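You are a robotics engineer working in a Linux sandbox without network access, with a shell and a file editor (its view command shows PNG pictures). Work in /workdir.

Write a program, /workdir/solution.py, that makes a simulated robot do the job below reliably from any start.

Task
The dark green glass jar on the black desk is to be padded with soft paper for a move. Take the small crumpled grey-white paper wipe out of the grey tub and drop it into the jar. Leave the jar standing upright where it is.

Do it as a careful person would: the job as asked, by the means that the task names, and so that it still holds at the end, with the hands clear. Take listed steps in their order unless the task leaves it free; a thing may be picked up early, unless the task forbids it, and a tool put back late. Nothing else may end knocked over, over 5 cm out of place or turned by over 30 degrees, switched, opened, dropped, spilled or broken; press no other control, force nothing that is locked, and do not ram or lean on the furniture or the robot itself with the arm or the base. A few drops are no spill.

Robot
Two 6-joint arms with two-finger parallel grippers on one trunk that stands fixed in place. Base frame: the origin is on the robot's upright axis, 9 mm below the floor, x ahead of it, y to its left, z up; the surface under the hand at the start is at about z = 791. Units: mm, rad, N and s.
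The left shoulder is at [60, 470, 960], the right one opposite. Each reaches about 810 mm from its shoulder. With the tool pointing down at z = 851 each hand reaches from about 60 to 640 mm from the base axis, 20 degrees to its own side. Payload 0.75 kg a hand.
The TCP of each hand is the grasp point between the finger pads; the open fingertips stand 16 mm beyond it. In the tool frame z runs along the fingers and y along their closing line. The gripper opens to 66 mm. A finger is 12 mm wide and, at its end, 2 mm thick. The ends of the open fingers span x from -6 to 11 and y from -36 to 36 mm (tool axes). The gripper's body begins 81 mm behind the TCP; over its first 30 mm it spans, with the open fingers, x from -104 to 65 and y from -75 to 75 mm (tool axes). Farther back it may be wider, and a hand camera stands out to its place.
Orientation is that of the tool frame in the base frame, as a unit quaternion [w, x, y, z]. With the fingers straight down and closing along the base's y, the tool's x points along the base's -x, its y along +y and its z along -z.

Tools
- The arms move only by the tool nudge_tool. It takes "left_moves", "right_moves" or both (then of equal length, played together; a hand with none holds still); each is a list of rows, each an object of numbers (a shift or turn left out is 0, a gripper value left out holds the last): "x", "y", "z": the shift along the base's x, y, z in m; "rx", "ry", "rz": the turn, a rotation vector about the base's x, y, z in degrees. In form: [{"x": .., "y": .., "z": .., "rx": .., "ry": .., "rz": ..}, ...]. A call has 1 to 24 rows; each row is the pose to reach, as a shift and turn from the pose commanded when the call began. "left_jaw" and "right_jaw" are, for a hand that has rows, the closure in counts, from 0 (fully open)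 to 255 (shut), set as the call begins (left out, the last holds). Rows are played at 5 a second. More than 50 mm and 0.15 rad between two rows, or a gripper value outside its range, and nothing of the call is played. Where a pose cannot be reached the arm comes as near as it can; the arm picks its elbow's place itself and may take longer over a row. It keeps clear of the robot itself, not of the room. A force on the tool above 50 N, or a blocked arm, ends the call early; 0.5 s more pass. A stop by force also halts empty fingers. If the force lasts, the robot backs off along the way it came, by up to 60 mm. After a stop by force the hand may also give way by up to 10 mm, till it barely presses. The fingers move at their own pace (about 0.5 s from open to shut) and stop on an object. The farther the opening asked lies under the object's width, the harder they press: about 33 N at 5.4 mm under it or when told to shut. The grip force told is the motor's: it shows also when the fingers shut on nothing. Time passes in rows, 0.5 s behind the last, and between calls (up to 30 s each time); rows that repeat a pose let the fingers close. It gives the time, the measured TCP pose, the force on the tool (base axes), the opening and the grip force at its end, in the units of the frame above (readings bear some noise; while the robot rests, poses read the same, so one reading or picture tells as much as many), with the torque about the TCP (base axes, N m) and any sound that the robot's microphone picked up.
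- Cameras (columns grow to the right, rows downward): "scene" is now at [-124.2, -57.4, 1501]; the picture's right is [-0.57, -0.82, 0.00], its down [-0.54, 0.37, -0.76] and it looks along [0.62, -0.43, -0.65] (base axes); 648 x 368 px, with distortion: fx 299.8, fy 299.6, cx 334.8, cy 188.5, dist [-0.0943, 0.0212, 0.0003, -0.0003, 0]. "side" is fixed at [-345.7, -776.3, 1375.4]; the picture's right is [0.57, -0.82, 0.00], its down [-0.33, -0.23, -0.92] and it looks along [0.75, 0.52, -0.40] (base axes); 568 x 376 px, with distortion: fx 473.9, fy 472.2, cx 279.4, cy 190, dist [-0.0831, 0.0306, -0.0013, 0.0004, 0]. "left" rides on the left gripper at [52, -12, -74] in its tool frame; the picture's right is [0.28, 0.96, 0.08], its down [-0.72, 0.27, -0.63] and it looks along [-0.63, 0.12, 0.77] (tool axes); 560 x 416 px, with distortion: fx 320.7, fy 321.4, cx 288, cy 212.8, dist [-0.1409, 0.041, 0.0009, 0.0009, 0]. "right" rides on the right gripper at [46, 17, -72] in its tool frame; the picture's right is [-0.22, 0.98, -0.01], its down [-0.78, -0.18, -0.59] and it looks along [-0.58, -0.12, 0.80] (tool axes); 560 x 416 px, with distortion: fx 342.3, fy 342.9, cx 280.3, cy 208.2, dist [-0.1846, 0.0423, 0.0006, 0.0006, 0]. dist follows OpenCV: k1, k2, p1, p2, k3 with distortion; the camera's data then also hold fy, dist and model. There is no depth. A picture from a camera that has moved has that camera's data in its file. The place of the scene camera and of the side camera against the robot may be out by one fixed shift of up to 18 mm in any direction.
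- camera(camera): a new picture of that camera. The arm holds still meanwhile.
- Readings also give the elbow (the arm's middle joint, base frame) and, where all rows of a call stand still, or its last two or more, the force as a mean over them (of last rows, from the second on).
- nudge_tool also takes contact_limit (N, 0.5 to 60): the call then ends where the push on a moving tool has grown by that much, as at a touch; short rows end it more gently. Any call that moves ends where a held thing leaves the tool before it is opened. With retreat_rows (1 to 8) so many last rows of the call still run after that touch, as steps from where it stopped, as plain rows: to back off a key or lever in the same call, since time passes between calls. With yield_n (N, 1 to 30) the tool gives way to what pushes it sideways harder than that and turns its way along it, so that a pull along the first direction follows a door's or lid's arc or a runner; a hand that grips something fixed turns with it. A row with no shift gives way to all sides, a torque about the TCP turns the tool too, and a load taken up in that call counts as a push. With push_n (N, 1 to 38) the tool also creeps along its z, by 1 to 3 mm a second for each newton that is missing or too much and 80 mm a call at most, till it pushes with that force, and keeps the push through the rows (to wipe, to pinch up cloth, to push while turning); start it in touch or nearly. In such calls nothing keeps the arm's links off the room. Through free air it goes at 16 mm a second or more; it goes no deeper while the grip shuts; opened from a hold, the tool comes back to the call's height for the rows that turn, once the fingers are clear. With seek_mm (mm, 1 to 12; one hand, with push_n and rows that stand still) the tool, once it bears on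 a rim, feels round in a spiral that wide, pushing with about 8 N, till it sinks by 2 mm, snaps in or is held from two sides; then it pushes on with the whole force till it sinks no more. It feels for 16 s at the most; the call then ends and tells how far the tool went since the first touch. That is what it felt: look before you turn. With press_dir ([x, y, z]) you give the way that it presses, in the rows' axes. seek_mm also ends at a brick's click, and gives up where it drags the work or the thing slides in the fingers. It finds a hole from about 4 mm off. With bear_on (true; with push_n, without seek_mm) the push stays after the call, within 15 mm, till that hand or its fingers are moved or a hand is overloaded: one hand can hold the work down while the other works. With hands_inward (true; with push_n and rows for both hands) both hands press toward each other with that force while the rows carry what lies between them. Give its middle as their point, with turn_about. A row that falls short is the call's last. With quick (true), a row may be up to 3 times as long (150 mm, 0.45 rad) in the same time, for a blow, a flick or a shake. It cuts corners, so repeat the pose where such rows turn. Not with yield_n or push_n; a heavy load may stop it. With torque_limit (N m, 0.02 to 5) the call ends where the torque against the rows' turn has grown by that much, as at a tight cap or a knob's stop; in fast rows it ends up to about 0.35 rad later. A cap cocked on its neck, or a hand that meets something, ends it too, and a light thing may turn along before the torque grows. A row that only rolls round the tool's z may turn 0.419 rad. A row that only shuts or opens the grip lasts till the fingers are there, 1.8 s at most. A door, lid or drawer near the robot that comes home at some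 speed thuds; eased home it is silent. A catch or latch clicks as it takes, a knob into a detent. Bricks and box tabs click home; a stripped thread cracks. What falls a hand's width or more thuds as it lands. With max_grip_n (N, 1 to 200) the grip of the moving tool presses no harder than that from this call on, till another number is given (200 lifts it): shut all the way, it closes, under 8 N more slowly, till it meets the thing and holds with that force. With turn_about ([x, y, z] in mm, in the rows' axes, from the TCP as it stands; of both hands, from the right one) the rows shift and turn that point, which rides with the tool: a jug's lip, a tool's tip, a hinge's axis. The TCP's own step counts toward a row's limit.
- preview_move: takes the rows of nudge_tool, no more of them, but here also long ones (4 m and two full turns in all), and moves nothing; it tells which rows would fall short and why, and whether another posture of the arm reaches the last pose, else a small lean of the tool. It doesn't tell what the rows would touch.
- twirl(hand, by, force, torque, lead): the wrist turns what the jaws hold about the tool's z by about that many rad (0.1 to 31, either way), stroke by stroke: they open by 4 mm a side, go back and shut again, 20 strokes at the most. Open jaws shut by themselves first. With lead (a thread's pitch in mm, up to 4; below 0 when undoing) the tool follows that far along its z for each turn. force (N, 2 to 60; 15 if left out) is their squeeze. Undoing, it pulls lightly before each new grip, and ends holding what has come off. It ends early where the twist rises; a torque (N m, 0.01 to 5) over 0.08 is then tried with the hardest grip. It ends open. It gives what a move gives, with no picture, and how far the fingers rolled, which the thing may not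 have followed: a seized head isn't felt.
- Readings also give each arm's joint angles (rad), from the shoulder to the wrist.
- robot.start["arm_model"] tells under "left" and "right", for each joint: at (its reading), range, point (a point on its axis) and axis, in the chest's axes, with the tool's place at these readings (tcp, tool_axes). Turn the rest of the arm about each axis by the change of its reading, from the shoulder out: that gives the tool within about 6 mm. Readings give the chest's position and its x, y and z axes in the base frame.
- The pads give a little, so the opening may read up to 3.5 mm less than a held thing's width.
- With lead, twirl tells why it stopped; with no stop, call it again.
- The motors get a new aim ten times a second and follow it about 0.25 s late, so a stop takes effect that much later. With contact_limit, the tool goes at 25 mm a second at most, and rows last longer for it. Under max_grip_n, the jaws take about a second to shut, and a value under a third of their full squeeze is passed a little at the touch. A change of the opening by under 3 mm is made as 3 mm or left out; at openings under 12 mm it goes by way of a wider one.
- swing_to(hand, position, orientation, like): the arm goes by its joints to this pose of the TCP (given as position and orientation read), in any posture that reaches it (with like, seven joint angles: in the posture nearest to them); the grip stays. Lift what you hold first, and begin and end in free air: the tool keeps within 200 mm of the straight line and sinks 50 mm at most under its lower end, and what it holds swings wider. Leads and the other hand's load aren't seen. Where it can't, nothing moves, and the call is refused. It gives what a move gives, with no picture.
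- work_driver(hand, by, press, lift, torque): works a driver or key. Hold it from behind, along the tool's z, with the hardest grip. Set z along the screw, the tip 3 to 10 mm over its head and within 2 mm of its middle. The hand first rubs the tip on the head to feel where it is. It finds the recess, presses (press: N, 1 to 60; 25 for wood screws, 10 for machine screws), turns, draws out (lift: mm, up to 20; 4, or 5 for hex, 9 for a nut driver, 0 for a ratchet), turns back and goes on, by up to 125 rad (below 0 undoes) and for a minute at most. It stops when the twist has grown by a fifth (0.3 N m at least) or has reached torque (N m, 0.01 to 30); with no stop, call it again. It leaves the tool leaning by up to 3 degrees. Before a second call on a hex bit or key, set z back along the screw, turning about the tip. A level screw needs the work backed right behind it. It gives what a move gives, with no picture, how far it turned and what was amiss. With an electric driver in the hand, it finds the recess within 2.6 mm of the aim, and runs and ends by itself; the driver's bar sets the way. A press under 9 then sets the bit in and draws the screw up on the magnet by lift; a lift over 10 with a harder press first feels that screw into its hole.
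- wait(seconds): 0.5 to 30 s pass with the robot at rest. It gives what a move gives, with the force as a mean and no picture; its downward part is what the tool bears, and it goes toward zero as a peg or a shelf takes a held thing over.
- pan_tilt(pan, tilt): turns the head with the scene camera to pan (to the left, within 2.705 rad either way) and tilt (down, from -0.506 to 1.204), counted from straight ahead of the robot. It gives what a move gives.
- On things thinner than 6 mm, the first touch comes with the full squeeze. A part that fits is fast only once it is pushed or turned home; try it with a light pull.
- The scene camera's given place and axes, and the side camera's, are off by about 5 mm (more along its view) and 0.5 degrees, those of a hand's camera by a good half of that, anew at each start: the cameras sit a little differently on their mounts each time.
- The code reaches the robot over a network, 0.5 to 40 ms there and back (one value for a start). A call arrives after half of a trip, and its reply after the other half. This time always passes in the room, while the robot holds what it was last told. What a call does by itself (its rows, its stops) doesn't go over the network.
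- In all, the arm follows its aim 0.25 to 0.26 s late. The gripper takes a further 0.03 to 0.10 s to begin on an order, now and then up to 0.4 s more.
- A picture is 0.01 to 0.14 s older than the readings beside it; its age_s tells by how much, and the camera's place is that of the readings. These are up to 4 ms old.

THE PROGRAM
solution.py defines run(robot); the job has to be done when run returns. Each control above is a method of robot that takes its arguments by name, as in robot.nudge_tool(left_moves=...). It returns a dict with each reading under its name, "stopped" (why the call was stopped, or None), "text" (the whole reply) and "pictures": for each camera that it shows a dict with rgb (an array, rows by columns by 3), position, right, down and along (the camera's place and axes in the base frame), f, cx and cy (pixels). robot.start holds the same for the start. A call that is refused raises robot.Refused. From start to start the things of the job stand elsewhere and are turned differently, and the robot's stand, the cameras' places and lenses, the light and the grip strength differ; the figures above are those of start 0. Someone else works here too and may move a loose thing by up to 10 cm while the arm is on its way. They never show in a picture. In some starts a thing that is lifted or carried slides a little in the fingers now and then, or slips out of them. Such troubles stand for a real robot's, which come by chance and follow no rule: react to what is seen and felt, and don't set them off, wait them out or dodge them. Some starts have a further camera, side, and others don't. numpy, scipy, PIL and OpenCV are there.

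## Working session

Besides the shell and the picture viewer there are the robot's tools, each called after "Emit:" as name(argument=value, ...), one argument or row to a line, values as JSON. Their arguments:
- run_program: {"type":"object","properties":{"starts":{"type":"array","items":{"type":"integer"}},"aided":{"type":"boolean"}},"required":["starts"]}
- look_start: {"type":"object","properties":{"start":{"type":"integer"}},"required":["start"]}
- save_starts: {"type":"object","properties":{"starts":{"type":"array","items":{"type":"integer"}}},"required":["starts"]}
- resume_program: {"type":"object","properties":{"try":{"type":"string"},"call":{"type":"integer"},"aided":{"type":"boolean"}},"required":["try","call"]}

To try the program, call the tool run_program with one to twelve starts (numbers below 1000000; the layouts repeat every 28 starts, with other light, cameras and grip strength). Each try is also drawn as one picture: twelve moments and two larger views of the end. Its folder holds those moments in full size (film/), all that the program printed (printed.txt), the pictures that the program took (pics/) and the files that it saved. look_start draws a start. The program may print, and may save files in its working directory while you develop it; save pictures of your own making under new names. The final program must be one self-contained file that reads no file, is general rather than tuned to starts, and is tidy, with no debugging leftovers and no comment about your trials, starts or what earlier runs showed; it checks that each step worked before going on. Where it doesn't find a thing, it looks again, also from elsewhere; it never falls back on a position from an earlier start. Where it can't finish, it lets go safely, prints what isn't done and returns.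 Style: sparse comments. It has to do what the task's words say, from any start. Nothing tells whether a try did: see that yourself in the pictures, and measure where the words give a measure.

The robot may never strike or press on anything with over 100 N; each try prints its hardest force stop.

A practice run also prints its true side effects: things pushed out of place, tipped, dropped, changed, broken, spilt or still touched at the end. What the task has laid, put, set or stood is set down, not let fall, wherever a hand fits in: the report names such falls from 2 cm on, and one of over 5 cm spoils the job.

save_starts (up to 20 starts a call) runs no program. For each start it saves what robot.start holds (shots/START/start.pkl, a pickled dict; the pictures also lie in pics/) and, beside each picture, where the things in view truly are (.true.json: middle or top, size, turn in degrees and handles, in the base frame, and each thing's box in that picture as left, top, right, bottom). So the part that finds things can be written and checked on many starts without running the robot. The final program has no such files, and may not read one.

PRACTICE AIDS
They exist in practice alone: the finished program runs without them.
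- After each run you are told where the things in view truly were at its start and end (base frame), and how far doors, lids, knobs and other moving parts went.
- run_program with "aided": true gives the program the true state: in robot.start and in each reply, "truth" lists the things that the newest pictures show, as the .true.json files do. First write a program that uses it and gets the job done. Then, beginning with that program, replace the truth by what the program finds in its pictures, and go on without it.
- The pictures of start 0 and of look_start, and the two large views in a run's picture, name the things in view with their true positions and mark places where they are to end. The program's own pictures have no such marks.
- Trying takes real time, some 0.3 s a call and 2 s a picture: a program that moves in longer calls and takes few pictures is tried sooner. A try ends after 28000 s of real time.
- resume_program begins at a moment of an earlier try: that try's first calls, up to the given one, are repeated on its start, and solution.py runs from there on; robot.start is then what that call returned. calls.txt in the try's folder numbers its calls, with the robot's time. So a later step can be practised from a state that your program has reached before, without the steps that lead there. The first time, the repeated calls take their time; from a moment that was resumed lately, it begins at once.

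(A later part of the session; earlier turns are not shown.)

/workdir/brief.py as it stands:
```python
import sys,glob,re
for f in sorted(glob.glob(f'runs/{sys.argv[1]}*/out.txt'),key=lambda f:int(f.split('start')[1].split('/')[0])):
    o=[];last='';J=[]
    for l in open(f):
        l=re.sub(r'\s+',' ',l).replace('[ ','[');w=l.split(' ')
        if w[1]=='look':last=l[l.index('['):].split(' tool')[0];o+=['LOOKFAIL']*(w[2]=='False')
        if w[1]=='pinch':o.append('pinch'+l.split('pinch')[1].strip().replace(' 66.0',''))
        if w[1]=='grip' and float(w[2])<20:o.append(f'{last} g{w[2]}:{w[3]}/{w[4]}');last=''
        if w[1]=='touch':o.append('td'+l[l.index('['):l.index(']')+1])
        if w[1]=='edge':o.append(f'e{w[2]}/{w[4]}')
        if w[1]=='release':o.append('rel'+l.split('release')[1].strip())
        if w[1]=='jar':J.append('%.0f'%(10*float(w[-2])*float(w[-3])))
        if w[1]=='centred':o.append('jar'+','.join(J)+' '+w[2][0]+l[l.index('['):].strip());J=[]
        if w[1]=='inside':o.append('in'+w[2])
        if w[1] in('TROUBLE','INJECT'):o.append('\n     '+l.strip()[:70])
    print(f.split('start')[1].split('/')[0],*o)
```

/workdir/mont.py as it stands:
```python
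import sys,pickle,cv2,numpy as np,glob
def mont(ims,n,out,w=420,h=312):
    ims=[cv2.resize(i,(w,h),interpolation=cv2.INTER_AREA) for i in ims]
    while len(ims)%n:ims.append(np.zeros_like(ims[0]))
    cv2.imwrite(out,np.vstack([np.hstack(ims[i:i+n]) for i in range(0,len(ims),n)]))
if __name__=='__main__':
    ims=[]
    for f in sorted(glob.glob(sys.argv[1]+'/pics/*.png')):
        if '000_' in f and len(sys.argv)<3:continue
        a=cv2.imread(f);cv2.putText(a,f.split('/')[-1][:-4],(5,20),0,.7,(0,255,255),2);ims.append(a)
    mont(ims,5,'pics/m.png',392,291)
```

Emit:
run_program(
  starts=[97,100,109,110,18,20,27,108],
  aided=true,
)

```text
start 97: the program ran to its end; ended at 59 s after 58 calls; force stops 0; side effects: none; picture: runs/023_start97/film.png
truly, at the start (base frame, mm): crumpled wipe middle [648.0, 193.0, 810.0]; pen jar middle [623.0, 597.0, 859.0], turned 108.0 degrees; synthesizer high b key middle [294.0, 631.0, 906.0], turned to -0.0 degrees (shut 0.0, open 4.0); synthesizer high a key middle [278.0, 650.0, 906.0], turned to -0.0 degrees (shut 0.0, open 4.0); set list middle [419.0, 471.0, 795.0], its own corners [[233.0, 452.0, 795.0], [385.0, 287.0, 797.0], [605.0, 491.0, 795.0], [453.0, 656.0, 795.0]], 100% lying open; synthesizer high a sharp key middle [322.0, 669.0, 916.0], turned to -0.0 degrees (shut 0.0, open 4.0); synthesizer high g key middle [262.0, 670.0, 906.0], turned to -0.0 degrees (shut 0.0, open 4.0); synthesizer high g sharp key middle [306.0, 689.0, 916.0], turned to -0.0 degrees (shut 0.0, open 4.0); synthesizer high f key middle [246.0, 690.0, 906.0], turned to -0.0 degrees (shut 0.0, open 4.0); synthesizer high f sharp key middle [290.0, 709.0, 916.0], turned to -0.0 degrees (shut 0.0, open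 4.0); synthesizer high e key middle [230.0, 710.0, 906.0], turned to -0.0 degrees (shut 0.0, open 4.0); synthesizer volume knob middle [371.0, 733.0, 958.0], turned to 0.0 degrees (shut 0.0, open 270.0); synthesizer high d key middle [214.0, 730.0, 906.0], turned to -0.0 degrees (shut 0.0, open 4.0); synthesizer high d sharp key middle [258.0, 749.0, 916.0], turned to -0.0 degrees (shut 0.0, open 4.0)
truly, at the end (base frame, mm): crumpled wipe middle [637.0, 600.0, 822.0]; pen jar middle [623.0, 597.0, 859.0], turned 108.0 degrees; set list middle [419.0, 471.0, 795.0], its own corners [[233.0, 452.0, 795.0], [385.0, 287.0, 797.0], [605.0, 491.0, 795.0], [453.0, 656.0, 795.0]], 100% lying open; coiled data cable middle [652.0, 453.0, 797.0]; synthesizer volume knob middle [371.0, 733.0, 958.0], turned to 0.0 degrees (shut 0.0, open 270.0); synthesizer high a sharp key middle [322.0, 669.0, 916.0], turned to -0.0 degrees (shut 0.0, open 4.0); synthesizer tempo knob middle [410.0, 776.0, 1003.0], turned to 0.0 degrees (shut 0.0, open 270.0); synthesizer high b key middle [294.0, 631.0, 906.0], turned to -0.0 degrees (shut 0.0, open 4.0); synthesizer high g sharp key middle [306.0, 689.0, 916.0], turned to -0.0 degrees (shut 0.0, open 4.0); drinking glass middle [663.0, 729.0, 862.0], turned -15.0 degrees; synthesizer high a key middle [278.0, 650.0, 906.0], turned to -0.0 degrees (shut 0.0, open 4.0); synthesizer high f sharp key middle [290.0, 709.0, 916.0], turned to -0.0 degrees (shut 0.0, open 4.0); synthesizer high g key middle [262.0, 670.0, 906.0], turned to -0.0 degrees (shut 0.0, open 4.0); orange patch cable source plug middle [436.0, 792.0, 1185.0], turned -51.0 degrees; synthesizer spread knob middle [378.0, 815.0, 1003.0], turned to 270.0 degrees (shut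 0.0, open 270.0); synthesizer release knob middle [329.0, 785.0, 958.0], turned to 0.0 degrees (shut 0.0, open 270.0)
truly, parts that move: synthesizer high b key turns from 0 (shut) to 4 (open) degrees: -0 at the start, -0 to -0 on the way, -0 at the end; synthesizer high a key turns from 0 (shut) to 4 (open) degrees: -0 at the start, -0 to -0 on the way, -0 at the end; synthesizer high a sharp key turns from 0 (shut) to 4 (open) degrees: -0 at the start, -0 to -0 on the way, -0 at the end; synthesizer high g key turns from 0 (shut) to 4 (open) degrees: -0 at the start, -0 to -0 on the way, -0 at the end; synthesizer high g sharp key turns from 0 (shut) to 4 (open) degrees: -0 at the start, -0 to -0 on the way, -0 at the end; synthesizer high f key turns from 0 (shut) to 4 (open) degrees: -0 at the start, -0 to -0 on the way, -0 at the end; synthesizer high f sharp key turns from 0 (shut) to 4 (open) degrees: -0 at the start, -0 to -0 on the way, -0 at the end; synthesizer high e key turns from 0 (shut) to 4 (open) degrees: -0 at the start, -0 to -0 on the way, -0 at the end
The wipe is in the jar.

start 100: the program ran to its end; ended at 62 s after 55 calls; force stops 0; side effects: none; picture: runs/023_start100/film.png
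truly, at the start (base frame, mm): crumpled wipe middle [589.0, -4.0, 793.0]; pen jar middle [777.0, 317.0, 841.0], turned -13.0 degrees; travel flask middle [635.0, -803.0, 1157.0], turned -85.0 degrees; book middle [368.0, -464.0, 743.0], turned 8.0 degrees; arm lamp light switch middle [663.0, -685.0, 824.0], turned to -0.0 degrees (shut 0.0, open 50.0); set list middle [554.0, 350.0, 779.0], its own corners [[391.0, 435.0, 778.0], [425.0, 217.0, 780.0], [716.0, 264.0, 778.0], [682.0, 482.0, 778.0]], 100% lying open; laptop enter button middle [707.0, -613.0, 835.0], slid to -0.0 (shut 0.0, open 3.0); synthesizer high b key middle [538.0, 548.0, 887.0], turned to -0.0 degrees (shut 0.0, open 4.0); book middle [362.0, -461.0, 709.0], turned 5.0 degrees; synthesizer high a key middle [536.0, 573.0, 887.0], turned to -0.0 degrees (shut 0.0, open 4.0); book middle [355.0, -463.0, 676.0], turned 7.0 degrees; synthesizer high a sharp key middle [582.0, 564.0, 897.0], turned to -0.0 degrees (shut 0.0, open 4.0); synthesizer high g key middle [534.0, 598.0, 887.0], turned to -0.0 degrees (shut 0.0, open 4.0)
truly, at the end (base frame, mm): crumpled wipe middle [769.0, 323.0, 802.0]; pen jar middle [777.0, 317.0, 841.0], turned -13.0 degrees; set list middle [554.0, 350.0, 779.0], its own corners [[391.0, 435.0, 778.0], [425.0, 217.0, 780.0], [716.0, 264.0, 778.0], [682.0, 482.0, 778.0]], 100% lying open; synthesizer power switch middle [703.0, 564.0, 979.0], turned to -0.0 degrees (shut 0.0, open 50.0); coiled data cable middle [706.0, 175.0, 780.0]; drinking glass middle [823.0, 406.0, 847.0], turned -41.0 degrees; synthesizer high a sharp key middle [582.0, 564.0, 897.0], turned to -0.0 degrees (shut 0.0, open 4.0); synthesizer high b key middle [538.0, 548.0, 887.0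], turned to -0.0 degrees (shut 0.0, open 4.0); travel flask middle [635.0, -803.0, 1157.0], turned -85.0 degrees; synthesizer tempo knob middle [712.0, 603.0, 983.0], turned to 0.0 degrees (shut 0.0, open 270.0); synthesizer high g sharp key middle [580.0, 589.0, 897.0], turned to -0.0 degrees (shut 0.0, open 4.0); synthesizer high a key middle [536.0, 573.0, 887.0], turned to -0.0 degrees (shut 0.0, open 4.0); modular synth power switch middle [809.0, 549.0, 1159.0], turned to -0.0 degrees (shut 0.0, open 50.0); synthesizer high g key middle [534.0, 598.0, 887.0], turned to -0.0 degrees (shut 0.0, open 4.0); synthesizer high f sharp key middle [578.0, 614.0, 897.0], turned to -0.0 degrees (shut 0.0, open 4.0); orange patch cable source plug middle [742.0, 603.0, 1162.0], turned -85.0 degrees
truly, parts that move: arm lamp light switch turns from 0 (shut) to 50 (open) degrees: -0 at the start, -0 to -0 on the way, -0 at the end; laptop enter button slides from 0 (shut) to 3 (open) mm: -0 at the start, -0 to -0 on the way, -0 at the end; synthesizer high b key turns from 0 (shut) to 4 (open) degrees: -0 at the start, -0 to -0 on the way, -0 at the end; synthesizer high a key turns from 0 (shut) to 4 (open) degrees: -0 at the start, -0 to -0 on the way, -0 at the end; synthesizer high a sharp key turns from 0 (shut) to 4 (open) degrees: -0 at the start, -0 to -0 on the way, -0 at the end; synthesizer high g key turns from 0 (shut) to 4 (open) degrees: -0 at the start, -0 to -0 on the way, -0 at the end; synthesizer power switch turns from 0 (shut) to 50 (open) degrees: -0 at the start, -0 to -0 on the way, -0 at the end; synthesizer volume knob turns from 0 (shut) to 270 (open) degrees: 0 at the start, 0 to 0 on the way, 0 at the end
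The wipe is in the jar.

start 109: the program ran to its end; ended at 82 s after 70 calls; force stops 0; side effects: none; picture: runs/023_start109/film.png
truly, at the start (base frame, mm): crumpled wipe middle [381.0, -143.0, 719.0]; pen jar middle [606.0, 2.0, 763.0], turned 180.0 degrees; grey parts tub middle [361.0, -166.0, 746.0], turned -97.0 degrees; set list middle [416.0, 179.0, 706.0], its own corners [[287.0, 286.0, 706.0], [277.0, 85.0, 708.0], [545.0, 73.0, 706.0], [554.0, 274.0, 706.0]], 100% lying open; synthesizer high b key middle [439.0, 359.0, 805.0], turned to -0.0 degrees (shut 0.0, open 4.0); synthesizer high a key middle [441.0, 381.0, 805.0], turned to -0.0 degrees (shut 0.0, open 4.0); synthesizer high a sharp key middle [481.0, 365.0, 814.0], turned to -0.0 degrees (shut 0.0, open 4.0); synthesizer power switch middle [589.0, 342.0, 889.0], turned to -0.0 degrees (shut 0.0, open 50.0); synthesizer high g key middle [444.0, 404.0, 805.0], turned to -0.0 degrees (shut 0.0, open 4.0); synthesizer high g sharp key middle [483.0, 388.0, 814.0], turned to -0.0 degrees (shut 0.0, open 4.0); computer mouse middle [372.0, -377.0, 724.0], turned -131.0 degrees; synthesizer volume knob middle [552.0, 375.0, 852.0], turned to 0.0 degrees (shut 0.0, open 270.0); orange patch cable source plug middle [631.0, 370.0, 1055.0], turned -97.0 degrees; coiled data cable middle [519.0, -4.0, 708.0]; synthesizer high f sharp key middle [486.0, 411.0, 814.0], turned to -0.0 degrees (shut 0.0, open 4.0); synthesizer high f key middle [446.0, 427.0, 805.0], turned to -0.0 degrees (shut 0.0, open 4.0)
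truly, at the end (base frame, mm): crumpled wipe middle [598.0, -2.0, 728.0]; pen jar middle [606.0, 2.0, 763.0], turned 180.0 degrees; coiled data cable middle [519.0, -4.0, 708.0]; travel flask middle [276.0, -861.0, 1050.0], turned -97.0 degrees; set list middle [416.0, 179.0, 706.0], its own corners [[287.0, 286.0, 706.0], [277.0, 85.0, 708.0], [545.0, 73.0, 706.0], [554.0, 274.0, 706.0]], 100% lying open; grey parts tub middle [362.0, -166.0, 746.0], turned -97.0 degrees; drinking glass middle [666.0, 155.0, 766.0], turned -122.0 degrees; arm lamp arm middle [356.0, -704.0, 1383.0], turned to 0.0 degrees (shut 0.0, open 60.0); synthesizer high b key middle [439.0, 359.0, 805.0], turned to -0.0 degrees (shut 0.0, open 4.0); synthesizer high a sharp key middle [481.0, 365.0, 814.0], turned to -0.0 degrees (shut 0.0, open 4.0); synthesizer volume knob middle [552.0, 375.0, 852.0], turned to 0.0 degrees (shut 0.0, open 270.0); synthesizer tempo knob middle [604.0, 376.0, 892.0], turned to 0.0 degrees (shut 0.0, open 270.0); synthesizer high a key middle [441.0, 381.0, 805.0], turned to -0.0 degrees (shut 0.0, open 4.0); small carton left flap middle [355.0, -965.0, 1229.0], turned to 31.9 degrees (shut 0.0, open 120.0); synthesizer high g sharp key middle [483.0, 388.0, 814.0], turned to -0.0 degrees (shut 0.0, open 4.0); arm lamp light switch middle [323.0, -761.0, 747.0], turned to -0.0 degrees (shut 0.0, open 50.0)
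truly, parts that move: synthesizer high b key turns from 0 (shut) to 4 (open) degrees: -0 at the start, -0 to -0 on the way, -0 at the end; synthesizer high a key turns from 0 (shut) to 4 (open) degrees: -0 at the start, -0 to -0 on the way, -0 at the end; synthesizer high a sharp key turns from 0 (shut) to 4 (open) degrees: -0 at the start, -0 to -0 on the way, -0 at the end; synthesizer power switch turns from 0 (shut) to 50 (open) degrees: -0 at the start, -0 to -0 on the way, -0 at the end; synthesizer high g key turns from 0 (shut) to 4 (open) degrees: -0 at the start, -0 to -0 on the way, -0 at the end; synthesizer high g sharp key turns from 0 (shut) to 4 (open) degrees: -0 at the start, -0 to -0 on the way, -0 at the end; synthesizer volume knob turns from 0 (shut) to 270 (open) degrees: 0 at the start, 0 to 0 on the way, 0 at the end; synthesizer high f sharp key turns from 0 (shut) to 4 (open) degrees: -0 at the start, -0 to -0 on the way, -0 at the end
18 TROUBLE Trouble('things have been moved')
The wipe is in the jar.

start 110: the program ran to its end; ended at 67 s after 61 calls; force stops 0; side effects: none; picture: runs/023_start110/film.png
truly, at the start (base frame, mm): crumpled wipe middle [379.0, -137.0, 784.0]; pen jar middle [640.0, 170.0, 831.0], turned 103.0 degrees; grey parts tub middle [359.0, -167.0, 815.0], turned -90.0 degrees; set list middle [373.0, 211.0, 770.0], its own corners [[220.0, 309.0, 769.0], [237.0, 92.0, 771.0], [526.0, 114.0, 769.0], [509.0, 330.0, 769.0]], 100% lying open; synthesizer high b key middle [374.0, 407.0, 876.0], turned to -0.0 degrees (shut 0.0, open 4.0); coiled data cable middle [508.0, 28.0, 771.0]; synthesizer high a sharp key middle [419.0, 419.0, 886.0], turned to -0.0 degrees (shut 0.0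, open 4.0); synthesizer high a key middle [374.0, 431.0, 876.0], turned to -0.0 degrees (shut 0.0, open 4.0); computer mouse middle [330.0, -384.0, 788.0], turned -99.0 degrees; synthesizer high g sharp key middle [418.0, 444.0, 886.0], turned to -0.0 degrees (shut 0.0, open 4.0); synthesizer high g key middle [374.0, 456.0, 876.0], turned to -0.0 degrees (shut 0.0, open 4.0); synthesizer volume knob middle [494.0, 438.0, 927.0], turned to 0.0 degrees (shut 0.0, open 270.0); synthesizer high f sharp key middle [418.0, 469.0, 886.0], turned to -0.0 degrees (shut 0.0, open 4.0); synthesizer high f key middle [374.0, 481.0, 876.0], turned to -0.0 degrees (shut 0.0, open 4.0)
truly, at the end (base frame, mm): crumpled wipe middle [653.0, 176.0, 795.0]; pen jar middle [640.0, 170.0, 831.0], turned 103.0 degrees; drinking glass middle [675.0, 263.0, 837.0], turned -85.0 degrees; set list middle [373.0, 211.0, 770.0], its own corners [[220.0, 309.0, 769.0], [237.0, 92.0, 771.0], [526.0, 114.0, 769.0], [509.0, 330.0, 769.0]], 100% lying open; synthesizer volume knob middle [494.0, 438.0, 927.0], turned to 0.0 degrees (shut 0.0, open 270.0); synthesizer tempo knob middle [549.0, 447.0, 971.0], turned to 0.0 degrees (shut 0.0, open 270.0); coiled data cable middle [508.0, 28.0, 771.0]; modular synth power switch middle [640.0, 385.0, 1144.0], turned to -0.0 degrees (shut 0.0, open 50.0); synthesizer high a sharp key middle [419.0, 419.0, 886.0], turned to -0.0 degrees (shut 0.0, open 4.0); synthesizer high b key middle [374.0, 407.0, 876.0], turned to -0.0 degrees (shut 0.0, open 4.0); synthesizer high g sharp key middle [418.0, 444.0, 886.0], turned to -0.0 degrees (shut 0.0, open 4.0); orange patch cable source plug middle [579.0, 444.0, 1147.0], turned -90.0 degrees; synthesizer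 high a key middle [374.0, 431.0, 876.0], turned to -0.0 degrees (shut 0.0, open 4.0); modular synth pan knob middle [724.0, 371.0, 1139.0], turned to 135.0 degrees (shut 0.0, open 270.0); synthesizer spread knob middle [549.0, 496.0, 971.0], turned to 270.0 degrees (shut 0.0, open 270.0); synthesizer high f sharp key middle [418.0, 469.0, 886.0], turned to -0.0 degrees (shut 0.0, open 4.0)
truly, parts that move: synthesizer high b key turns from 0 (shut) to 4 (open) degrees: -0 at the start, -0 to -0 on the way, -0 at the end; synthesizer high a sharp key turns from 0 (shut) to 4 (open) degrees: -0 at the start, -0 to -0 on the way, -0 at the end; synthesizer high a key turns from 0 (shut) to 4 (open) degrees: -0 at the start, -0 to -0 on the way, -0 at the end; synthesizer high g sharp key turns from 0 (shut) to 4 (open) degrees: -0 at the start, -0 to -0 on the way, -0 at the end; synthesizer high g key turns from 0 (shut) to 4 (open) degrees: -0 at the start, -0 to -0 on the way, -0 at the end; synthesizer volume knob turns from 0 (shut) to 270 (open) degrees: 0 at the start, 0 to 0 on the way, 0 at the end; synthesizer high f sharp key turns from 0 (shut) to 4 (open) degrees: -0 at the start, -0 to -0 on the way, -0 at the end; synthesizer high f key turns from 0 (shut) to 4 (open) degrees: -0 at the start, -0 to -0 on the way, -0 at the end
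The wipe is in the jar.

start 18: the program ran to its end; ended at 149 s after 124 calls; force stops 0; side effects: none; picture: runs/023_start18/film.png
truly, at the start (base frame, mm): crumpled wipe middle [392.0, -165.0, 720.0]; pen jar middle [631.0, 110.0, 761.0], turned -26.0 degrees; grey parts tub middle [374.0, -187.0, 751.0], turned -97.0 degrees; synthesizer high b key middle [453.0, 335.0, 803.0], turned to -0.0 degrees (shut 0.0, open 4.0); synthesizer high a key middle [456.0, 357.0, 803.0], turned to -0.0 degrees (shut 0.0, open 4.0); synthesizer high a sharp key middle [495.0, 341.0, 812.0], turned to -0.0 degrees (shut 0.0, open 4.0); set list middle [430.0, 156.0, 705.0], its own corners [[302.0, 263.0, 704.0], [292.0, 63.0, 706.0], [558.0, 50.0, 705.0], [568.0, 250.0, 705.0]], 100% lying open; synthesizer high g key middle [458.0, 380.0, 803.0], turned to -0.0 degrees (shut 0.0, open 4.0); computer mouse middle [323.0, -411.0, 723.0], turned -38.0 degrees; synthesizer high g sharp key middle [498.0, 364.0, 812.0], turned to -0.0 degrees (shut 0.0, open 4.0); orange patch cable source plug middle [644.0, 346.0, 1051.0], turned -97.0 degrees; synthesizer power switch middle [602.0, 318.0, 886.0], turned to -0.0 degrees (shut 0.0, open 50.0)
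truly, at the end (base frame, mm): crumpled wipe middle [626.0, 112.0, 723.0]; pen jar middle [631.0, 110.0, 761.0], turned -26.0 degrees; set list middle [430.0, 156.0, 705.0], its own corners [[302.0, 263.0, 704.0], [292.0, 63.0, 706.0], [558.0, 50.0, 705.0], [568.0, 250.0, 705.0]], 100% lying open; synthesizer high a sharp key middle [495.0, 341.0, 812.0], turned to -0.0 degrees (shut 0.0, open 4.0); synthesizer high b key middle [453.0, 335.0, 803.0], turned to -0.0 degrees (shut 0.0, open 4.0); synthesizer volume knob middle [566.0, 350.0, 849.0], turned to 0.0 degrees (shut 0.0, open 270.0); synthesizer tempo knob middle [617.0, 352.0, 890.0], turned to 0.0 degrees (shut 0.0, open 270.0); synthesizer high g sharp key middle [498.0, 364.0, 812.0], turned to -0.0 degrees (shut 0.0, open 4.0); synthesizer high a key middle [456.0, 357.0, 803.0], turned to -0.0 degrees (shut 0.0, open 4.0); coiled data cable middle [533.0, -26.0, 706.0]; travel flask middle [287.0, -878.0, 1047.0], turned -97.0 degrees; synthesizer high f sharp key middle [500.0, 386.0, 812.0], turned to -0.0 degrees (shut 0.0, open 4.0); synthesizer high g key middle [458.0, 380.0, 803.0], turned to -0.0 degrees (shut 0.0, open 4.0); orange patch cable source plug middle [644.0, 346.0, 1051.0], turned -97.0 degrees; drinking glass middle [739.0, 165.0, 766.0], turned -120.0 degrees; synthesizer spread knob middle [623.0, 396.0, 890.0], turned to 270.0 degrees (shut 0.0, open 270.0)
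truly, parts that move: synthesizer high b key turns from 0 (shut) to 4 (open) degrees: -0 at the start, -0 to -0 on the way, -0 at the end; synthesizer high a key turns from 0 (shut) to 4 (open) degrees: -0 at the start, -0 to -0 on the way, -0 at the end; synthesizer high a sharp key turns from 0 (shut) to 4 (open) degrees: -0 at the start, -0 to -0 on the way, -0 at the end; synthesizer high g key turns from 0 (shut) to 4 (open) degrees: -0 at the start, -0 to -0 on the way, -0 at the end; synthesizer high g sharp key turns from 0 (shut) to 4 (open) degrees: -0 at the start, -0 to -0 on the way, -0 at the end; synthesizer power switch turns from 0 (shut) to 50 (open) degrees: -0 at the start, -0 to -0 on the way, -0 at the end; arm lamp arm turns from 0 (shut) to 60 (open) degrees: 0 at the start, 0 to 0 on the way, 0 at the end; small carton left flap turns from 0 (shut) to 120 (open) degrees: 31.9 at the start, 31.9 to 31.9 on the way, 31.9 at the end
14 TROUBLE OutOfReach('the left hand cannot get at the wipe')
86 attempt False
The wipe is in the jar.

start 20: the program ran to its end; ended at 61 s after 56 calls; force stops 0; side effects: none; picture: runs/023_start20/film.png
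truly, at the start (base frame, mm): crumpled wipe middle [454.0, -549.0, 794.0]; pen jar middle [690.0, -278.0, 843.0], turned 60.0 degrees; synthesizer low e key middle [547.0, 464.0, 890.0], turned to -0.0 degrees (shut 0.0, open 4.0); synthesizer low f key middle [545.0, 439.0, 890.0], turned to -0.0 degrees (shut 0.0, open 4.0); synthesizer low d key middle [550.0, 490.0, 890.0], turned to -0.0 degrees (shut 0.0, open 4.0); synthesizer low g key middle [543.0, 414.0, 890.0], turned to -0.0 degrees (shut 0.0, open 4.0); synthesizer low c key middle [552.0, 515.0, 890.0], turned to -0.0 degrees (shut 0.0, open 4.0); synthesizer low a key middle [540.0, 389.0, 890.0], turned to -0.0 degrees (shut 0.0, open 4.0); synthesizer low b key middle [538.0, 363.0, 890.0], turned to -0.0 degrees (shut 0.0, open 4.0); synthesizer low d sharp key middle [594.0, 473.0, 900.0], turned to -0.0 degrees (shut 0.0, open 4.0); synthesizer low f sharp key middle [590.0, 422.0, 900.0], turned to -0.0 degrees (shut 0.0, open 4.0); synthesizer low c sharp key middle [597.0, 498.0, 900.0], turned to -0.0 degrees (shut 0.0, open 4.0); synthesizer mid c key middle [536.0, 338.0, 890.0], turned to -0.0 degrees (shut 0.0, open 4.0); synthesizer low g sharp key middle [587.0, 397.0, 900.0], turned to -0.0 degrees (shut 0.0, open 4.0); synthesizer mod wheel middle [566.0, 573.0, 888.0], turned to 0.0 degrees (shut 0.0, open 70.0); synthesizer low a sharp key middle [585.0, 372.0, 900.0], turned to -0.0 degrees (shut 0.0, open 4.0)
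truly, at the end (base frame, mm): crumpled wipe middle [687.0, -279.0, 803.0]; pen jar middle [690.0, -278.0, 843.0], turned 60.0 degrees; synthesizer low e key middle [547.0, 464.0, 890.0], turned to -0.0 degrees (shut 0.0, open 4.0); synthesizer low f key middle [545.0, 439.0, 890.0], turned to -0.0 degrees (shut 0.0, open 4.0); synthesizer low d key middle [550.0, 490.0, 890.0], turned to -0.0 degrees (shut 0.0, open 4.0); synthesizer low g key middle [543.0, 414.0, 890.0], turned to -0.0 degrees (shut 0.0, open 4.0); set list middle [484.0, -191.0, 780.0], its own corners [[337.0, -75.0, 779.0], [332.0, -299.0, 781.0], [631.0, -306.0, 779.0], [636.0, -82.0, 779.0]], 100% lying open; synthesizer low c key middle [552.0, 515.0, 890.0], turned to -0.0 degrees (shut 0.0, open 4.0); synthesizer low a key middle [540.0, 389.0, 890.0], turned to -0.0 degrees (shut 0.0, open 4.0); coiled data cable middle [544.0, -384.0, 781.0]; synthesizer low b key middle [538.0, 363.0, 890.0], turned to -0.0 degrees (shut 0.0, open 4.0); synthesizer low d sharp key middle [594.0, 473.0, 900.0], turned to -0.0 degrees (shut 0.0, open 4.0); synthesizer low f sharp key middle [590.0, 422.0, 900.0], turned to -0.0 degrees (shut 0.0, open 4.0); synthesizer low c sharp key middle [597.0, 498.0, 900.0], turned to -0.0 degrees (shut 0.0, open 4.0); synthesizer mid c key middle [536.0, 338.0, 890.0], turned to -0.0 degrees (shut 0.0, open 4.0); synthesizer low g sharp key middle [587.0, 397.0, 900.0], turned to -0.0 degrees (shut 0.0, open 4.0)
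truly, parts that move: synthesizer low e key turns from 0 (shut) to 4 (open) degrees: -0 at the start, -0 to -0 on the way, -0 at the end; synthesizer low f key turns from 0 (shut) to 4 (open) degrees: -0 at the start, -0 to -0 on the way, -0 at the end; synthesizer low d key turns from 0 (shut) to 4 (open) degrees: -0 at the start, -0 to -0 on the way, -0 at the end; synthesizer low g key turns from 0 (shut) to 4 (open) degrees: -0 at the start, -0 to -0 on the way, -0 at the end; synthesizer low c key turns from 0 (shut) to 4 (open) degrees: -0 at the start, -0 to -0 on the way, -0 at the end; synthesizer low a key turns from 0 (shut) to 4 (open) degrees: -0 at the start, -0 to -0 on the way, -0 at the end; synthesizer low b key turns from 0 (shut) to 4 (open) degrees: -0 at the start, -0 to -0 on the way, -0 at the end; synthesizer low d sharp key turns from 0 (shut) to 4 (open) degrees: -0 at the start, -0 to -0 on the way, -0 at the end
The wipe is in the jar.

start 27: the program ran to its end; ended at 65 s after 58 calls; force stops 0; side effects: none; picture: runs/023_start27/film.png
truly, at the start (base frame, mm): crumpled wipe middle [426.0, -64.0, 706.0]; pen jar middle [606.0, 200.0, 749.0], turned -144.0 degrees; grey parts tub middle [410.0, -89.0, 732.0], turned -87.0 degrees; synthesizer high b key middle [403.0, 428.0, 789.0], turned to -0.0 degrees (shut 0.0, open 4.0); orange patch cable source plug middle [587.0, 469.0, 1033.0], turned -87.0 degrees; synthesizer high a sharp key middle [443.0, 441.0, 798.0], turned to -0.0 degrees (shut 0.0, open 4.0); synthesizer high a key middle [402.0, 450.0, 789.0], turned to -0.0 degrees (shut 0.0, open 4.0); set list middle [409.0, 252.0, 693.0], its own corners [[268.0, 334.0, 692.0], [291.0,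 139.0, 695.0], [550.0, 169.0, 693.0], [528.0, 364.0, 693.0]], 100% lying open; modular synth power switch middle [644.0, 418.0, 1030.0], turned to -0.0 degrees (shut 0.0, open 50.0); synthesizer high g sharp key middle [442.0, 463.0, 798.0], turned to -0.0 degrees (shut 0.0, open 4.0); synthesizer high g key middle [401.0, 472.0, 789.0], turned to -0.0 degrees (shut 0.0, open 4.0); synthesizer volume knob middle [510.0, 461.0, 835.0], turned to 0.0 degrees (shut 0.0, open 270.0); synthesizer high f sharp key middle [441.0, 485.0, 798.0], turned to -0.0 degrees (shut 0.0, open 4.0); synthesizer high f key middle [400.0, 494.0, 789.0], turned to -0.0 degrees (shut 0.0, open 4.0); synthesizer tempo knob middle [560.0, 470.0, 874.0], turned to 0.0 degrees (shut 0.0, open 270.0); computer mouse middle [382.0, -318.0, 711.0], turned -60.0 degrees
truly, at the end (base frame, mm): crumpled wipe middle [604.0, 209.0, 711.0]; pen jar middle [606.0, 200.0, 749.0], turned -144.0 degrees; set list middle [409.0, 252.0, 693.0], its own corners [[268.0, 334.0, 692.0], [291.0, 139.0, 695.0], [550.0, 169.0, 693.0], [528.0, 364.0, 693.0]], 100% lying open; coiled data cable middle [538.0, 91.0, 695.0]; synthesizer high a sharp key middle [443.0, 441.0, 798.0], turned to -0.0 degrees (shut 0.0, open 4.0); synthesizer high b key middle [403.0, 428.0, 789.0], turned to -0.0 degrees (shut 0.0, open 4.0); synthesizer volume knob middle [510.0, 461.0, 835.0], turned to 0.0 degrees (shut 0.0, open 270.0); drinking glass middle [688.0, 266.0, 758.0], turned -60.0 degrees; synthesizer tempo knob middle [560.0, 470.0, 874.0], turned to 0.0 degrees (shut 0.0, open 270.0); synthesizer high a key middle [402.0, 450.0, 789.0], turned to -0.0 degrees (shut 0.0, open 4.0); synthesizer high g sharp key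 middle [442.0, 463.0, 798.0], turned to -0.0 degrees (shut 0.0, open 4.0); modular synth power switch middle [644.0, 418.0, 1030.0], turned to -0.0 degrees (shut 0.0, open 50.0); travel flask middle [435.0, -772.0, 1029.0], turned -87.0 degrees; synthesizer high g key middle [401.0, 472.0, 789.0], turned to -0.0 degrees (shut 0.0, open 4.0); synthesizer high f sharp key middle [441.0, 485.0, 798.0], turned to -0.0 degrees (shut 0.0, open 4.0); orange patch cable source plug middle [587.0, 469.0, 1033.0], turned -87.0 degrees
truly, parts that move: synthesizer high b key turns from 0 (shut) to 4 (open) degrees: -0 at the start, -0 to -0 on the way, -0 at the end; synthesizer high a sharp key turns from 0 (shut) to 4 (open) degrees: -0 at the start, -0 to -0 on the way, -0 at the end; synthesizer high a key turns from 0 (shut) to 4 (open) degrees: -0 at the start, -0 to -0 on the way, -0 at the end; modular synth power switch turns from 0 (shut) to 50 (open) degrees: -0 at the start, -0 to -0 on the way, -0 at the end; synthesizer high g sharp key turns from 0 (shut) to 4 (open) degrees: -0 at the start, -0 to -0 on the way, -0 at the end; synthesizer high g key turns from 0 (shut) to 4 (open) degrees: -0 at the start, -0 to -0 on the way, -0 at the end; synthesizer volume knob turns from 0 (shut) to 270 (open) degrees: 0 at the start, 0 to 0 on the way, 0 at the end; synthesizer high f sharp key turns from 0 (shut) to 4 (open) degrees: -0 at the start, -0 to -0 on the way, -0 at the end
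The wipe is in the jar.

start 108: the program ran to its end; ended at 60 s after 54 calls; force stops 0; side effects: none; picture: runs/023_start108/film.png
truly, at the start (base frame, mm): crumpled wipe middle [413.0, -85.0, 787.0]; pen jar middle [693.0, 193.0, 835.0], turned -175.0 degrees; grey parts tub middle [391.0, -111.0, 817.0], turned -97.0 degrees; set list middle [451.0, 263.0, 773.0], its own corners [[311.0, 379.0, 772.0], [300.0, 161.0, 774.0], [591.0, 147.0, 772.0], [601.0, 365.0, 772.0]], 100% lying open; synthesizer high b key middle [476.0, 457.0, 880.0], turned to -0.0 degrees (shut 0.0, open 4.0); computer mouse middle [310.0, -368.0, 792.0], turned -93.0 degrees; synthesizer high a key middle [479.0, 482.0, 880.0], turned to -0.0 degrees (shut 0.0, open 4.0); synthesizer high a sharp key middle [522.0, 464.0, 890.0], turned to -0.0 degrees (shut 0.0, open 4.0); synthesizer high g key middle [482.0, 506.0, 880.0], turned to -0.0 degrees (shut 0.0, open 4.0); synthesizer high g sharp key middle [525.0, 489.0, 890.0], turned to -0.0 degrees (shut 0.0, open 4.0); synthesizer power switch middle [638.0, 439.0, 971.0], turned to -0.0 degrees (shut 0.0, open 50.0); coiled data cable middle [613.0, 108.0, 774.0]; synthesizer volume knob middle [599.0, 474.0, 930.0], turned to 0.0 degrees (shut 0.0, open 270.0); synthesizer high f key middle [485.0, 531.0, 880.0], turned to -0.0 degrees (shut 0.0, open 4.0); synthesizer high f sharp key middle [527.0, 513.0, 890.0], turned to -0.0 degrees (shut 0.0, open 4.0)
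truly, at the end (base frame, mm): crumpled wipe middle [693.0, 205.0, 798.0]; pen jar middle [693.0, 193.0, 835.0], turned -175.0 degrees; synthesizer power switch middle [638.0, 439.0, 971.0], turned to -0.0 degrees (shut 0.0, open 50.0); coiled data cable middle [613.0, 108.0, 774.0]; set list middle [451.0, 263.0, 773.0], its own corners [[311.0, 379.0, 772.0], [300.0, 161.0, 774.0], [591.0, 147.0, 772.0], [601.0, 365.0, 772.0]], 100% lying open; synthesizer volume knob middle [599.0, 474.0, 930.0], turned to 0.0 degrees (shut 0.0, open 270.0); drinking glass middle [752.0, 295.0, 838.0], turned -96.0 degrees; synthesizer high a sharp key middle [522.0, 464.0, 890.0], turned to -0.0 degrees (shut 0.0, open 4.0); synthesizer tempo knob middle [655.0, 476.0, 974.0], turned to 0.0 degrees (shut 0.0, open 270.0); synthesizer high b key middle [476.0, 457.0, 880.0], turned to -0.0 degrees (shut 0.0, open 4.0); modular synth power switch middle [738.0, 403.0, 1147.0], turned to -0.0 degrees (shut 0.0, open 50.0); travel flask middle [296.0, -865.0, 1146.0], turned -97.0 degrees; synthesizer high g sharp key middle [525.0, 489.0, 890.0], turned to -0.0 degrees (shut 0.0, open 4.0); synthesizer high a key middle [479.0, 482.0, 880.0], turned to -0.0 degrees (shut 0.0, open 4.0); orange patch cable source plug middle [684.0, 469.0, 1151.0], turned -97.0 degrees; synthesizer high f sharp key middle [527.0, 513.0, 890.0], turned to -0.0 degrees (shut 0.0, open 4.0)
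truly, parts that move: synthesizer high b key turns from 0 (shut) to 4 (open) degrees: -0 at the start, -0 to -0 on the way, -0 at the end; synthesizer high a key turns from 0 (shut) to 4 (open) degrees: -0 at the start, -0 to -0 on the way, -0 at the end; synthesizer high a sharp key turns from 0 (shut) to 4 (open) degrees: -0 at the start, -0 to -0 on the way, -0 at the end; synthesizer high g key turns from 0 (shut) to 4 (open) degrees: -0 at the start, -0 to -0 on the way, -0 at the end; synthesizer high g sharp key turns from 0 (shut) to 4 (open) degrees: -0 at the start, -0 to -0 on the way, -0 at the end; synthesizer power switch turns from 0 (shut) to 50 (open) degrees: -0 at the start, -0 to -0 on the way, -0 at the end; synthesizer volume knob turns from 0 (shut) to 270 (open) degrees: 0 at the start, 0 to 0 on the way, 0 at the end; synthesizer high f key turns from 0 (shut) to 4 (open) degrees: -0 at the start, -0 to -0 on the way, -0 at the end
The wipe is in the jar.
```

```bash
cd /workdir && python brief.py 023; grep -n "desk z\|look\|spots\|TROUBLE" runs/023_start109/out.txt | head -20
```

```text
18 pinch[-122. 5. 0.] clr -100 
     14 TROUBLE OutOfReach('the left hand cannot get at the wipe') pinch[42. 10. -0.] clr 57 td[-4 -5 -5 -5 -6 -6 -6 -8 -8 -8 -9 -8^ -8^ -8^ -8^ -8^ -8^ -8^ -8^ -7^ -8^ -5^] [2.1 -2.6 1.1] m1.6 g11.0:10.5/2.9 e14.5/0.58 pinch[47. 10. -0.] clr 35 pinch[-85. 35. 0.] clr 19 td[-3 -6 -8 -8 -8 -8 -8^ -8^ -8^ -8^ -8^ -9^ -8^ -8^ -8^ -8^ -8^ -8^ -6^] [-7.8 9.7 -7. ] m2.7 g11.0:11.2/1.3 e17.5/0.72 rel[-7. 36. 180.] clr 61 e19.5/0.75 jar8,6,5,4 T[0. -2. 11.] in1.00  g5.0:5.9/0.0
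20 pinch[-11. 10. 0.] clr 37 td[-1 -3 -5 -5 -5 -5 -6^ -6^ -6^ -6^ -6^ -6^ -5^ -5^ -4^ -3^] [0.9 -2. -5.6] m0.8 g11.0:11.5/5.5 e23.5/0.61 rel[-5. 36. 180.] clr 65 e23.5/0.63 jar8,5,6,4 T[-1. 2. 25.] in1.00  g5.0:5.5/0.0
27 pinch[-55. 22. 0.] clr 32 td[-2 -5 -6 -7 -8 -8 -8 -8^ -8^ -8^ -7^ -8^ -8^ -8^ -6^] [-1. 5.5 -2.2] m1.4 g11.0:14.5/0.4  g5.0:7.4/3.5 e15.5/0.57 rel[3. 36. 180.] clr 60 e16.5/0.49 jar5,4,5,1 T[0. 0. 21.] in0.96  g5.0:5.0/0.0
97 pinch[-26. 22. 0.] clr 37 td[-0 -3 -3 -4 -4 -4^ -4^ -4^ -4^ -4^ -4^ -4^ -3^ -3^ -3^ -3^ 3^] [-1.7 -5.5 -5.4] m1.5 g11.0:10.6/3.7 e9.5/0.58 rel[39. 36. 180.] clr 63 e15.0/0.63 jar6,6,6,3 T[12. 7. 11.] in0.96  g5.0:4.0/0.0
100 pinch[-12. 45. 0.] clr 21 td[-5 -8 -11 -11 -11 -12 -9^] [-3.7 8.9 0.1] m1.5 g11.0:10.9/1.1 e10.5/0.50 rel[5. 51. 180.] clr 61  g5.0:4.0/0.0 rel[5. 51. 180.] clr 61 e15.0/0.31 jar5,3,3,3,3,1 T[2. -3. 3.] in0.86  g5.0:5.3/0.0
108 pinch[-57. 20. -0.] clr 44 td[-3 -8 -9 -9 -10 -10^ -10^ -10^ -10^ -10^ -8^ -9^ -6^] [2.3 9.7 3.7] m1.0 g11.0:11.7/3.0 e7.5/0.52 rel[-11. 42. 180.] clr 29 e8.0/0.57 jar6,6,5,2 T[-1. -4. 22.] in0.96  g5.0:4.6/0.0
109 
     18 TROUBLE Trouble('things have been moved') pinch[-63. 38. 0.] clr 12 td[0 -5 -8 -8 -9 -9 -9^ -8^ -8^ -8^ -8^ -8^ -8^ -8^ -8^ -8^ -8^ -6^] [-6.4 -4.5 5.4] m1.0 g11.0:11.6/3.1 e19.5/0.59 rel[-10. 57. 180.] clr 35 e20.0/0.61 jar4,1,1,1 T[-1. -5. 18.] in0.84  g5.0:4.1/0.1
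110 pinch[-62. 33. 0.] clr 24 td[0 -5 -7 -11 -11 -11 -11 -11^ -11^ -11^ -11^ -11^ -11^ -11^ -11^ -11^ -11^ -11^ -9^] [-8.8 2.8 -4.4] m1.4 g11.0:11.3/1.5 e12.5/0.67 rel[-31. 36. -168.] clr 34 e13.5/0.80 jar5,6,4,4 T[-1. 8. 16.] in0.94  g5.0:5.3/0.0
6:8 desk z 705 sc 0.928 in -6.3 jar [15.   2.3 -1.3] shift [0. 0. 0.] glass [685.5 165.1 705. ]
7:8 spots [[3.0, -4.0, -0.0], [-10.0, -23.0, -0.0], [-89.0, -14.0, -0.0]]
9:15 look True 1 [ -7.1 -22.7   1.3] m0.4 tool [-105.4    7.7  213.2]
11:17 look True 2 [ -0.8 -14.2   1.1] m0.9 tool [-62.4 -12.4 169. ]
13:18 look True 3 [ -2.2 -16.2  -0.4] m0.8 tool [-53.3  54.9 146. ]
14:18 TROUBLE Trouble('things have been moved')
21:24 desk z 707 sc 0.930 in -6.3 jar [13.1  3.8  0.4] shift [0. 0. 0.] glass [683.3 162.4 706.5]
22:24 spots [[4.0, -1.0, 1.0], [-12.0, -21.0, 1.0], [-92.0, -13.0, 1.0]]
24:32 look True 1 [ -7.  -23.1   2.7] m0.4 tool [-109.     7.6  216.2]
26:34 look True 2 [ -1.6 -12.    2.3] m1.0 tool [-59.5 -12.1 171.8]
28:35 look True 3 [ -4.9 -13.7  -0.4] m0.6 tool [-51.3  53.8 148.1]
32:35 desk z 707 sc 0.930 in -6.3 jar [ 4.4 -8.9  0.4] shift [ -8.7 -12.7   0. ] glass [674.5 149.7 706.5]
35:41 look True 3 [ -4.9 -13.7  -0.4] m-1.0 tool [ 34.   -0.5 110.8]
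37:43 look True 4 [-5.7 -4.6  4.8] m1.0 tool [13.1  2.5 32.9]
39:44 look True 5 [-6.4 -4.5  5.4] m1.0 tool [ 9.4 -0.2 17.4]
```

```bash
cd /workdir && cat an9.py; python an9.py 023_start100 14 60 | head -60; cat lp.py
```

```text
exec(open('dev.py').read())
run,a0,a1=sys.argv[1],int(sys.argv[2]),int(sys.argv[3])
L=pickle.load(open(f'runs/{run}/log.pkl','rb'));rd=dict(L[0][2]);a=armof(rd,'left')
for i,(n,k,o) in enumerate(L[1:],1):
    rd.update({x:y for x,y in o.items() if x!='pictures'})
    if a0<=i<=a1:
        t=o.get('truth') or [];t=t['things'] if isinstance(t,dict) else t;W=[np.array(x['centre']) for x in t if x['name']=='crumpled wipe']
        print(i,n[:3]+n[n.index(':'):][:8],k.get('camera',''),'%.0f'%rd['time'],a.position.round(),'z',a.axes[:,2],'g',a.gap,(W[0],((W[0]-a.position)@a.axes).round()) if W else '')
14 nud:pick  23 [563.   9. 817.] z [ 0.7 -0.1 -0.7] g 66.0 (array([589.,  -4., 793.]), array([-3., -8., 37.]))
15 cam:pick left 23 [563.   9. 817.] z [ 0.7 -0.1 -0.7] g 66.0 (array([589.,  -4., 793.]), array([-3., -8., 37.]))
16 nud:pick  24 [583.   6. 812.] z [ 0.7 -0.1 -0.7] g 66.0 (array([589.,  -4., 793.]), array([ 8., -9., 19.]))
17 cam:pick left 24 [583.   6. 812.] z [ 0.7 -0.1 -0.7] g 66.0 (array([589.,  -4., 793.]), array([ 8., -9., 19.]))
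18 nud:pick  25 [581.   6. 810.] z [ 0.7 -0.1 -0.7] g 66.0 (array([589.,  -4., 793.]), array([ 5., -8., 19.]))
19 nud:pick  26 [579.   6. 807.] z [ 0.7 -0.1 -0.7] g 66.0 (array([589.,  -4., 793.]), array([ 2., -7., 18.]))
20 nud:pick  26 [578.   7. 804.] z [ 0.7 -0.1 -0.7] g 66.0 (array([589.,  -4., 793.]), array([-1., -9., 17.]))
21 nud:pick  27 [577.   8. 801.] z [ 0.7 -0.1 -0.7] g 66.0 (array([589.,  -4., 793.]), array([-4., -9., 16.]))
22 nud:pick  28 [577.   8. 801.] z [ 0.7 -0.1 -0.7] g 66.0 (array([589.,  -4., 793.]), array([-5., -9., 16.]))
23 nud:pick  28 [577.   8. 801.] z [ 0.7 -0.1 -0.7] g 66.0 (array([589.,  -4., 793.]), array([-5., -9., 16.]))
24 nud:pick  29 [576.   8. 800.] z [ 0.7 -0.1 -0.7] g 66.0 (array([589.,  -4., 793.]), array([-6., -9., 16.]))
25 nud:pick  30 [577.   8. 803.] z [ 0.7 -0.1 -0.7] g 66.0 (array([589.,  -4., 793.]), array([-4., -9., 17.]))
26 nud:pick  32 [577.   7. 804.] z [ 0.7 -0.1 -0.7] g 10.9 (array([591.,  -4., 794.]), array([-4., -8., 18.]))
27 cam:pick left 32 [577.   7. 804.] z [ 0.7 -0.1 -0.7] g 10.9 (array([591.,  -4., 794.]), array([-4., -8., 18.]))
28 nud:pick  33 [575.   9. 803.] z [ 0.7 -0.1 -0.7] g 10.9 (array([590.,  -3., 793.]), array([-6., -9., 18.]))
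29 nud:pick  34 [549.  13. 879.] z [ 0.7 -0.1 -0.7] g 10.9 (array([564.,   2., 869.]), array([-5., -8., 19.]))
30 nud:pick  36 [515.  44. 956.] z [ 0.7 -0.1 -0.7] g 10.9 (array([530.,  33., 947.]), array([-6., -8., 19.]))
31 cam:pick left 36 [515.  44. 956.] z [ 0.7 -0.1 -0.7] g 10.9 (array([530.,  33., 946.]), array([-5., -8., 19.]))
32 nud:go_over  41 [654. 322. 985.] z [ 0.7  0.1 -0.7] g 10.9 (array([666., 318., 967.]), array([-6.,  6., 21.]))
33 cam:look_fo left 41 [654. 322. 985.] z [ 0.7  0.1 -0.7] g 10.9 (array([667., 318., 967.]), array([-5.,  6., 21.]))
34 nud:look_fo  43 [618. 450. 980.] z [ 0.7  0.1 -0.7] g 10.9 (array([631., 446., 962.]), array([-5.,  5., 21.]))
35 nud:look_fo  45 [618. 450. 979.] z [ 0.7  0.1 -0.7] g 4.0 (array([632., 445., 960.]), array([-5.,  6., 23.]))
36 nud:go_over  47 [653. 324. 984.] z [ 0.8  0.1 -0.6] g 4.0 (array([667., 317., 964.]), array([-7.,  8., 23.]))
37 cam:look_fo left 47 [653. 324. 984.] z [ 0.8  0.1 -0.6] g 4.0 (array([667., 317., 964.]), array([-7.,  8., 23.]))
38 nud:look_fo  48 [672. 334. 978.] z [ 0.8  0.1 -0.6] g 4.0 (array([683., 327., 955.]), array([-12.,   8.,  22.]))
39 cam:look_fo left 48 [672. 334. 978.] z [ 0.8  0.1 -0.6] g 4.0 (array([682., 327., 955.]), array([-13.,   8.,  21.]))
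40 nud:centre_  50 [733. 321. 958.] z [ 0.8  0.1 -0.6] g 4.0 (array([744., 314., 936.]), array([-11.,   8.,  22.]))
41 cam:centre_ left 50 [733. 321. 958.] z [ 0.8  0.1 -0.6] g 4.0 (array([745., 314., 936.]), array([-11.,   8.,  23.]))
42 nud:centre_  51 [754. 322. 935.] z [ 0.8  0.1 -0.6] g 4.0 (array([765., 315., 912.]), array([-11.,   8.,  22.]))
43 cam:centre_ left 51 [754. 322. 935.] z [ 0.8  0.1 -0.6] g 4.0 (array([765., 315., 912.]), array([-11.,   8.,  22.]))
44 nud:centre_  52 [768. 322. 919.] z [ 0.8  0.1 -0.6] g 4.0 (array([779., 316., 897.]), array([-11.,   7.,  22.]))
45 cam:centre_ left 52 [768. 322. 919.] z [ 0.8  0.1 -0.6] g 4.0 (array([779., 316., 897.]), array([-11.,   7.,  22.]))
46 nud:centre_  53 [767. 321. 921.] z [ 0.8  0.1 -0.6] g 4.0 (array([778., 315., 899.]), array([-10.,   7.,  22.]))
47 cam:centre_ left 53 [767. 321. 921.] z [ 0.8  0.1 -0.6] g 4.0 (array([777., 315., 899.]), array([-11.,   7.,  21.]))
48 nud:centre_  54 [768. 320. 929.] z [ 0.8  0.1 -0.6] g 4.0 (array([779., 314., 907.]), array([-11.,   7.,  22.]))
49 cam:centre_ left 54 [768. 320. 929.] z [ 0.8  0.1 -0.6] g 4.0 (array([779., 314., 907.]), array([-11.,   7.,  22.]))
50 nud:open_ov  56 [769. 319. 930.] z [ 0.8  0.1 -0.6] g 47.9 (array([769., 323., 802.]), array([-98.,  -3.,  81.]))
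51 nud:open_ov  57 [768. 319. 930.] z [ 0.8  0.1 -0.6] g 65.7 (array([769., 323., 802.]), array([-98.,  -3.,  81.]))
52 cam:sees_wi left 57 [768. 319. 930.] z [ 0.8  0.1 -0.6] g 65.7 (array([769., 323., 802.]), array([-98.,  -3.,  81.]))
53 nud:open_ov  59 [763. 320. 964.] z [ 0.8  0.1 -0.6] g 65.7 (array([769., 323., 802.]), array([-123.,   -2.,  107.]))
54 nud:open_ov  60 [762. 320. 963.] z [ 0.8  0.1 -0.6] g 5.3 (array([769., 323., 802.]), array([-120.,   -1.,  108.]))
55 nud:open_ov  62 [ 639.  308. 1011.] z [ 0.8  0.1 -0.6] g 5.3 (array([769., 323., 802.]), array([-84.,  -2., 232.]))
import sys,pickle,cv2,numpy as np
from mont import mont
# usage: lp.py ncols width run:tags[:slice] ...
ims=[]
for spec in sys.argv[3:]:
    d,tags,*sl=spec.split(':');L=pickle.load(open(f'runs/{d}/log.pkl','rb'));t=0;cur=[]
    for i,(n,k,o) in enumerate(L):
        t=o.get('time',t)
        if n.startswith('camera') and any((n.split(':')[1]+'/'+k['camera']).startswith(x) or x==k['camera'] for x in tags.split(',')):
            p=o['pictures'][k['camera']];a=np.ascontiguousarray((255*(p['rgb'][...,::-1]/255.)**.75).astype(np.uint8))
            cv2.putText(a,'%s #%d t%.0f %s'%(d.split('start')[1],i,t,n.split(':')[1][:8]),(5,405 if a.shape[0]>400 else 25),0,.9,(0,255,255),2);cur.append(a)
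    ims+=cur[slice(*[int(x) if x else None for x in sl])] if sl else cur
n=int(sys.argv[1]);w=int(sys.argv[2]);mont(ims,n,'pics/m.png',w,int(w*.72))
```

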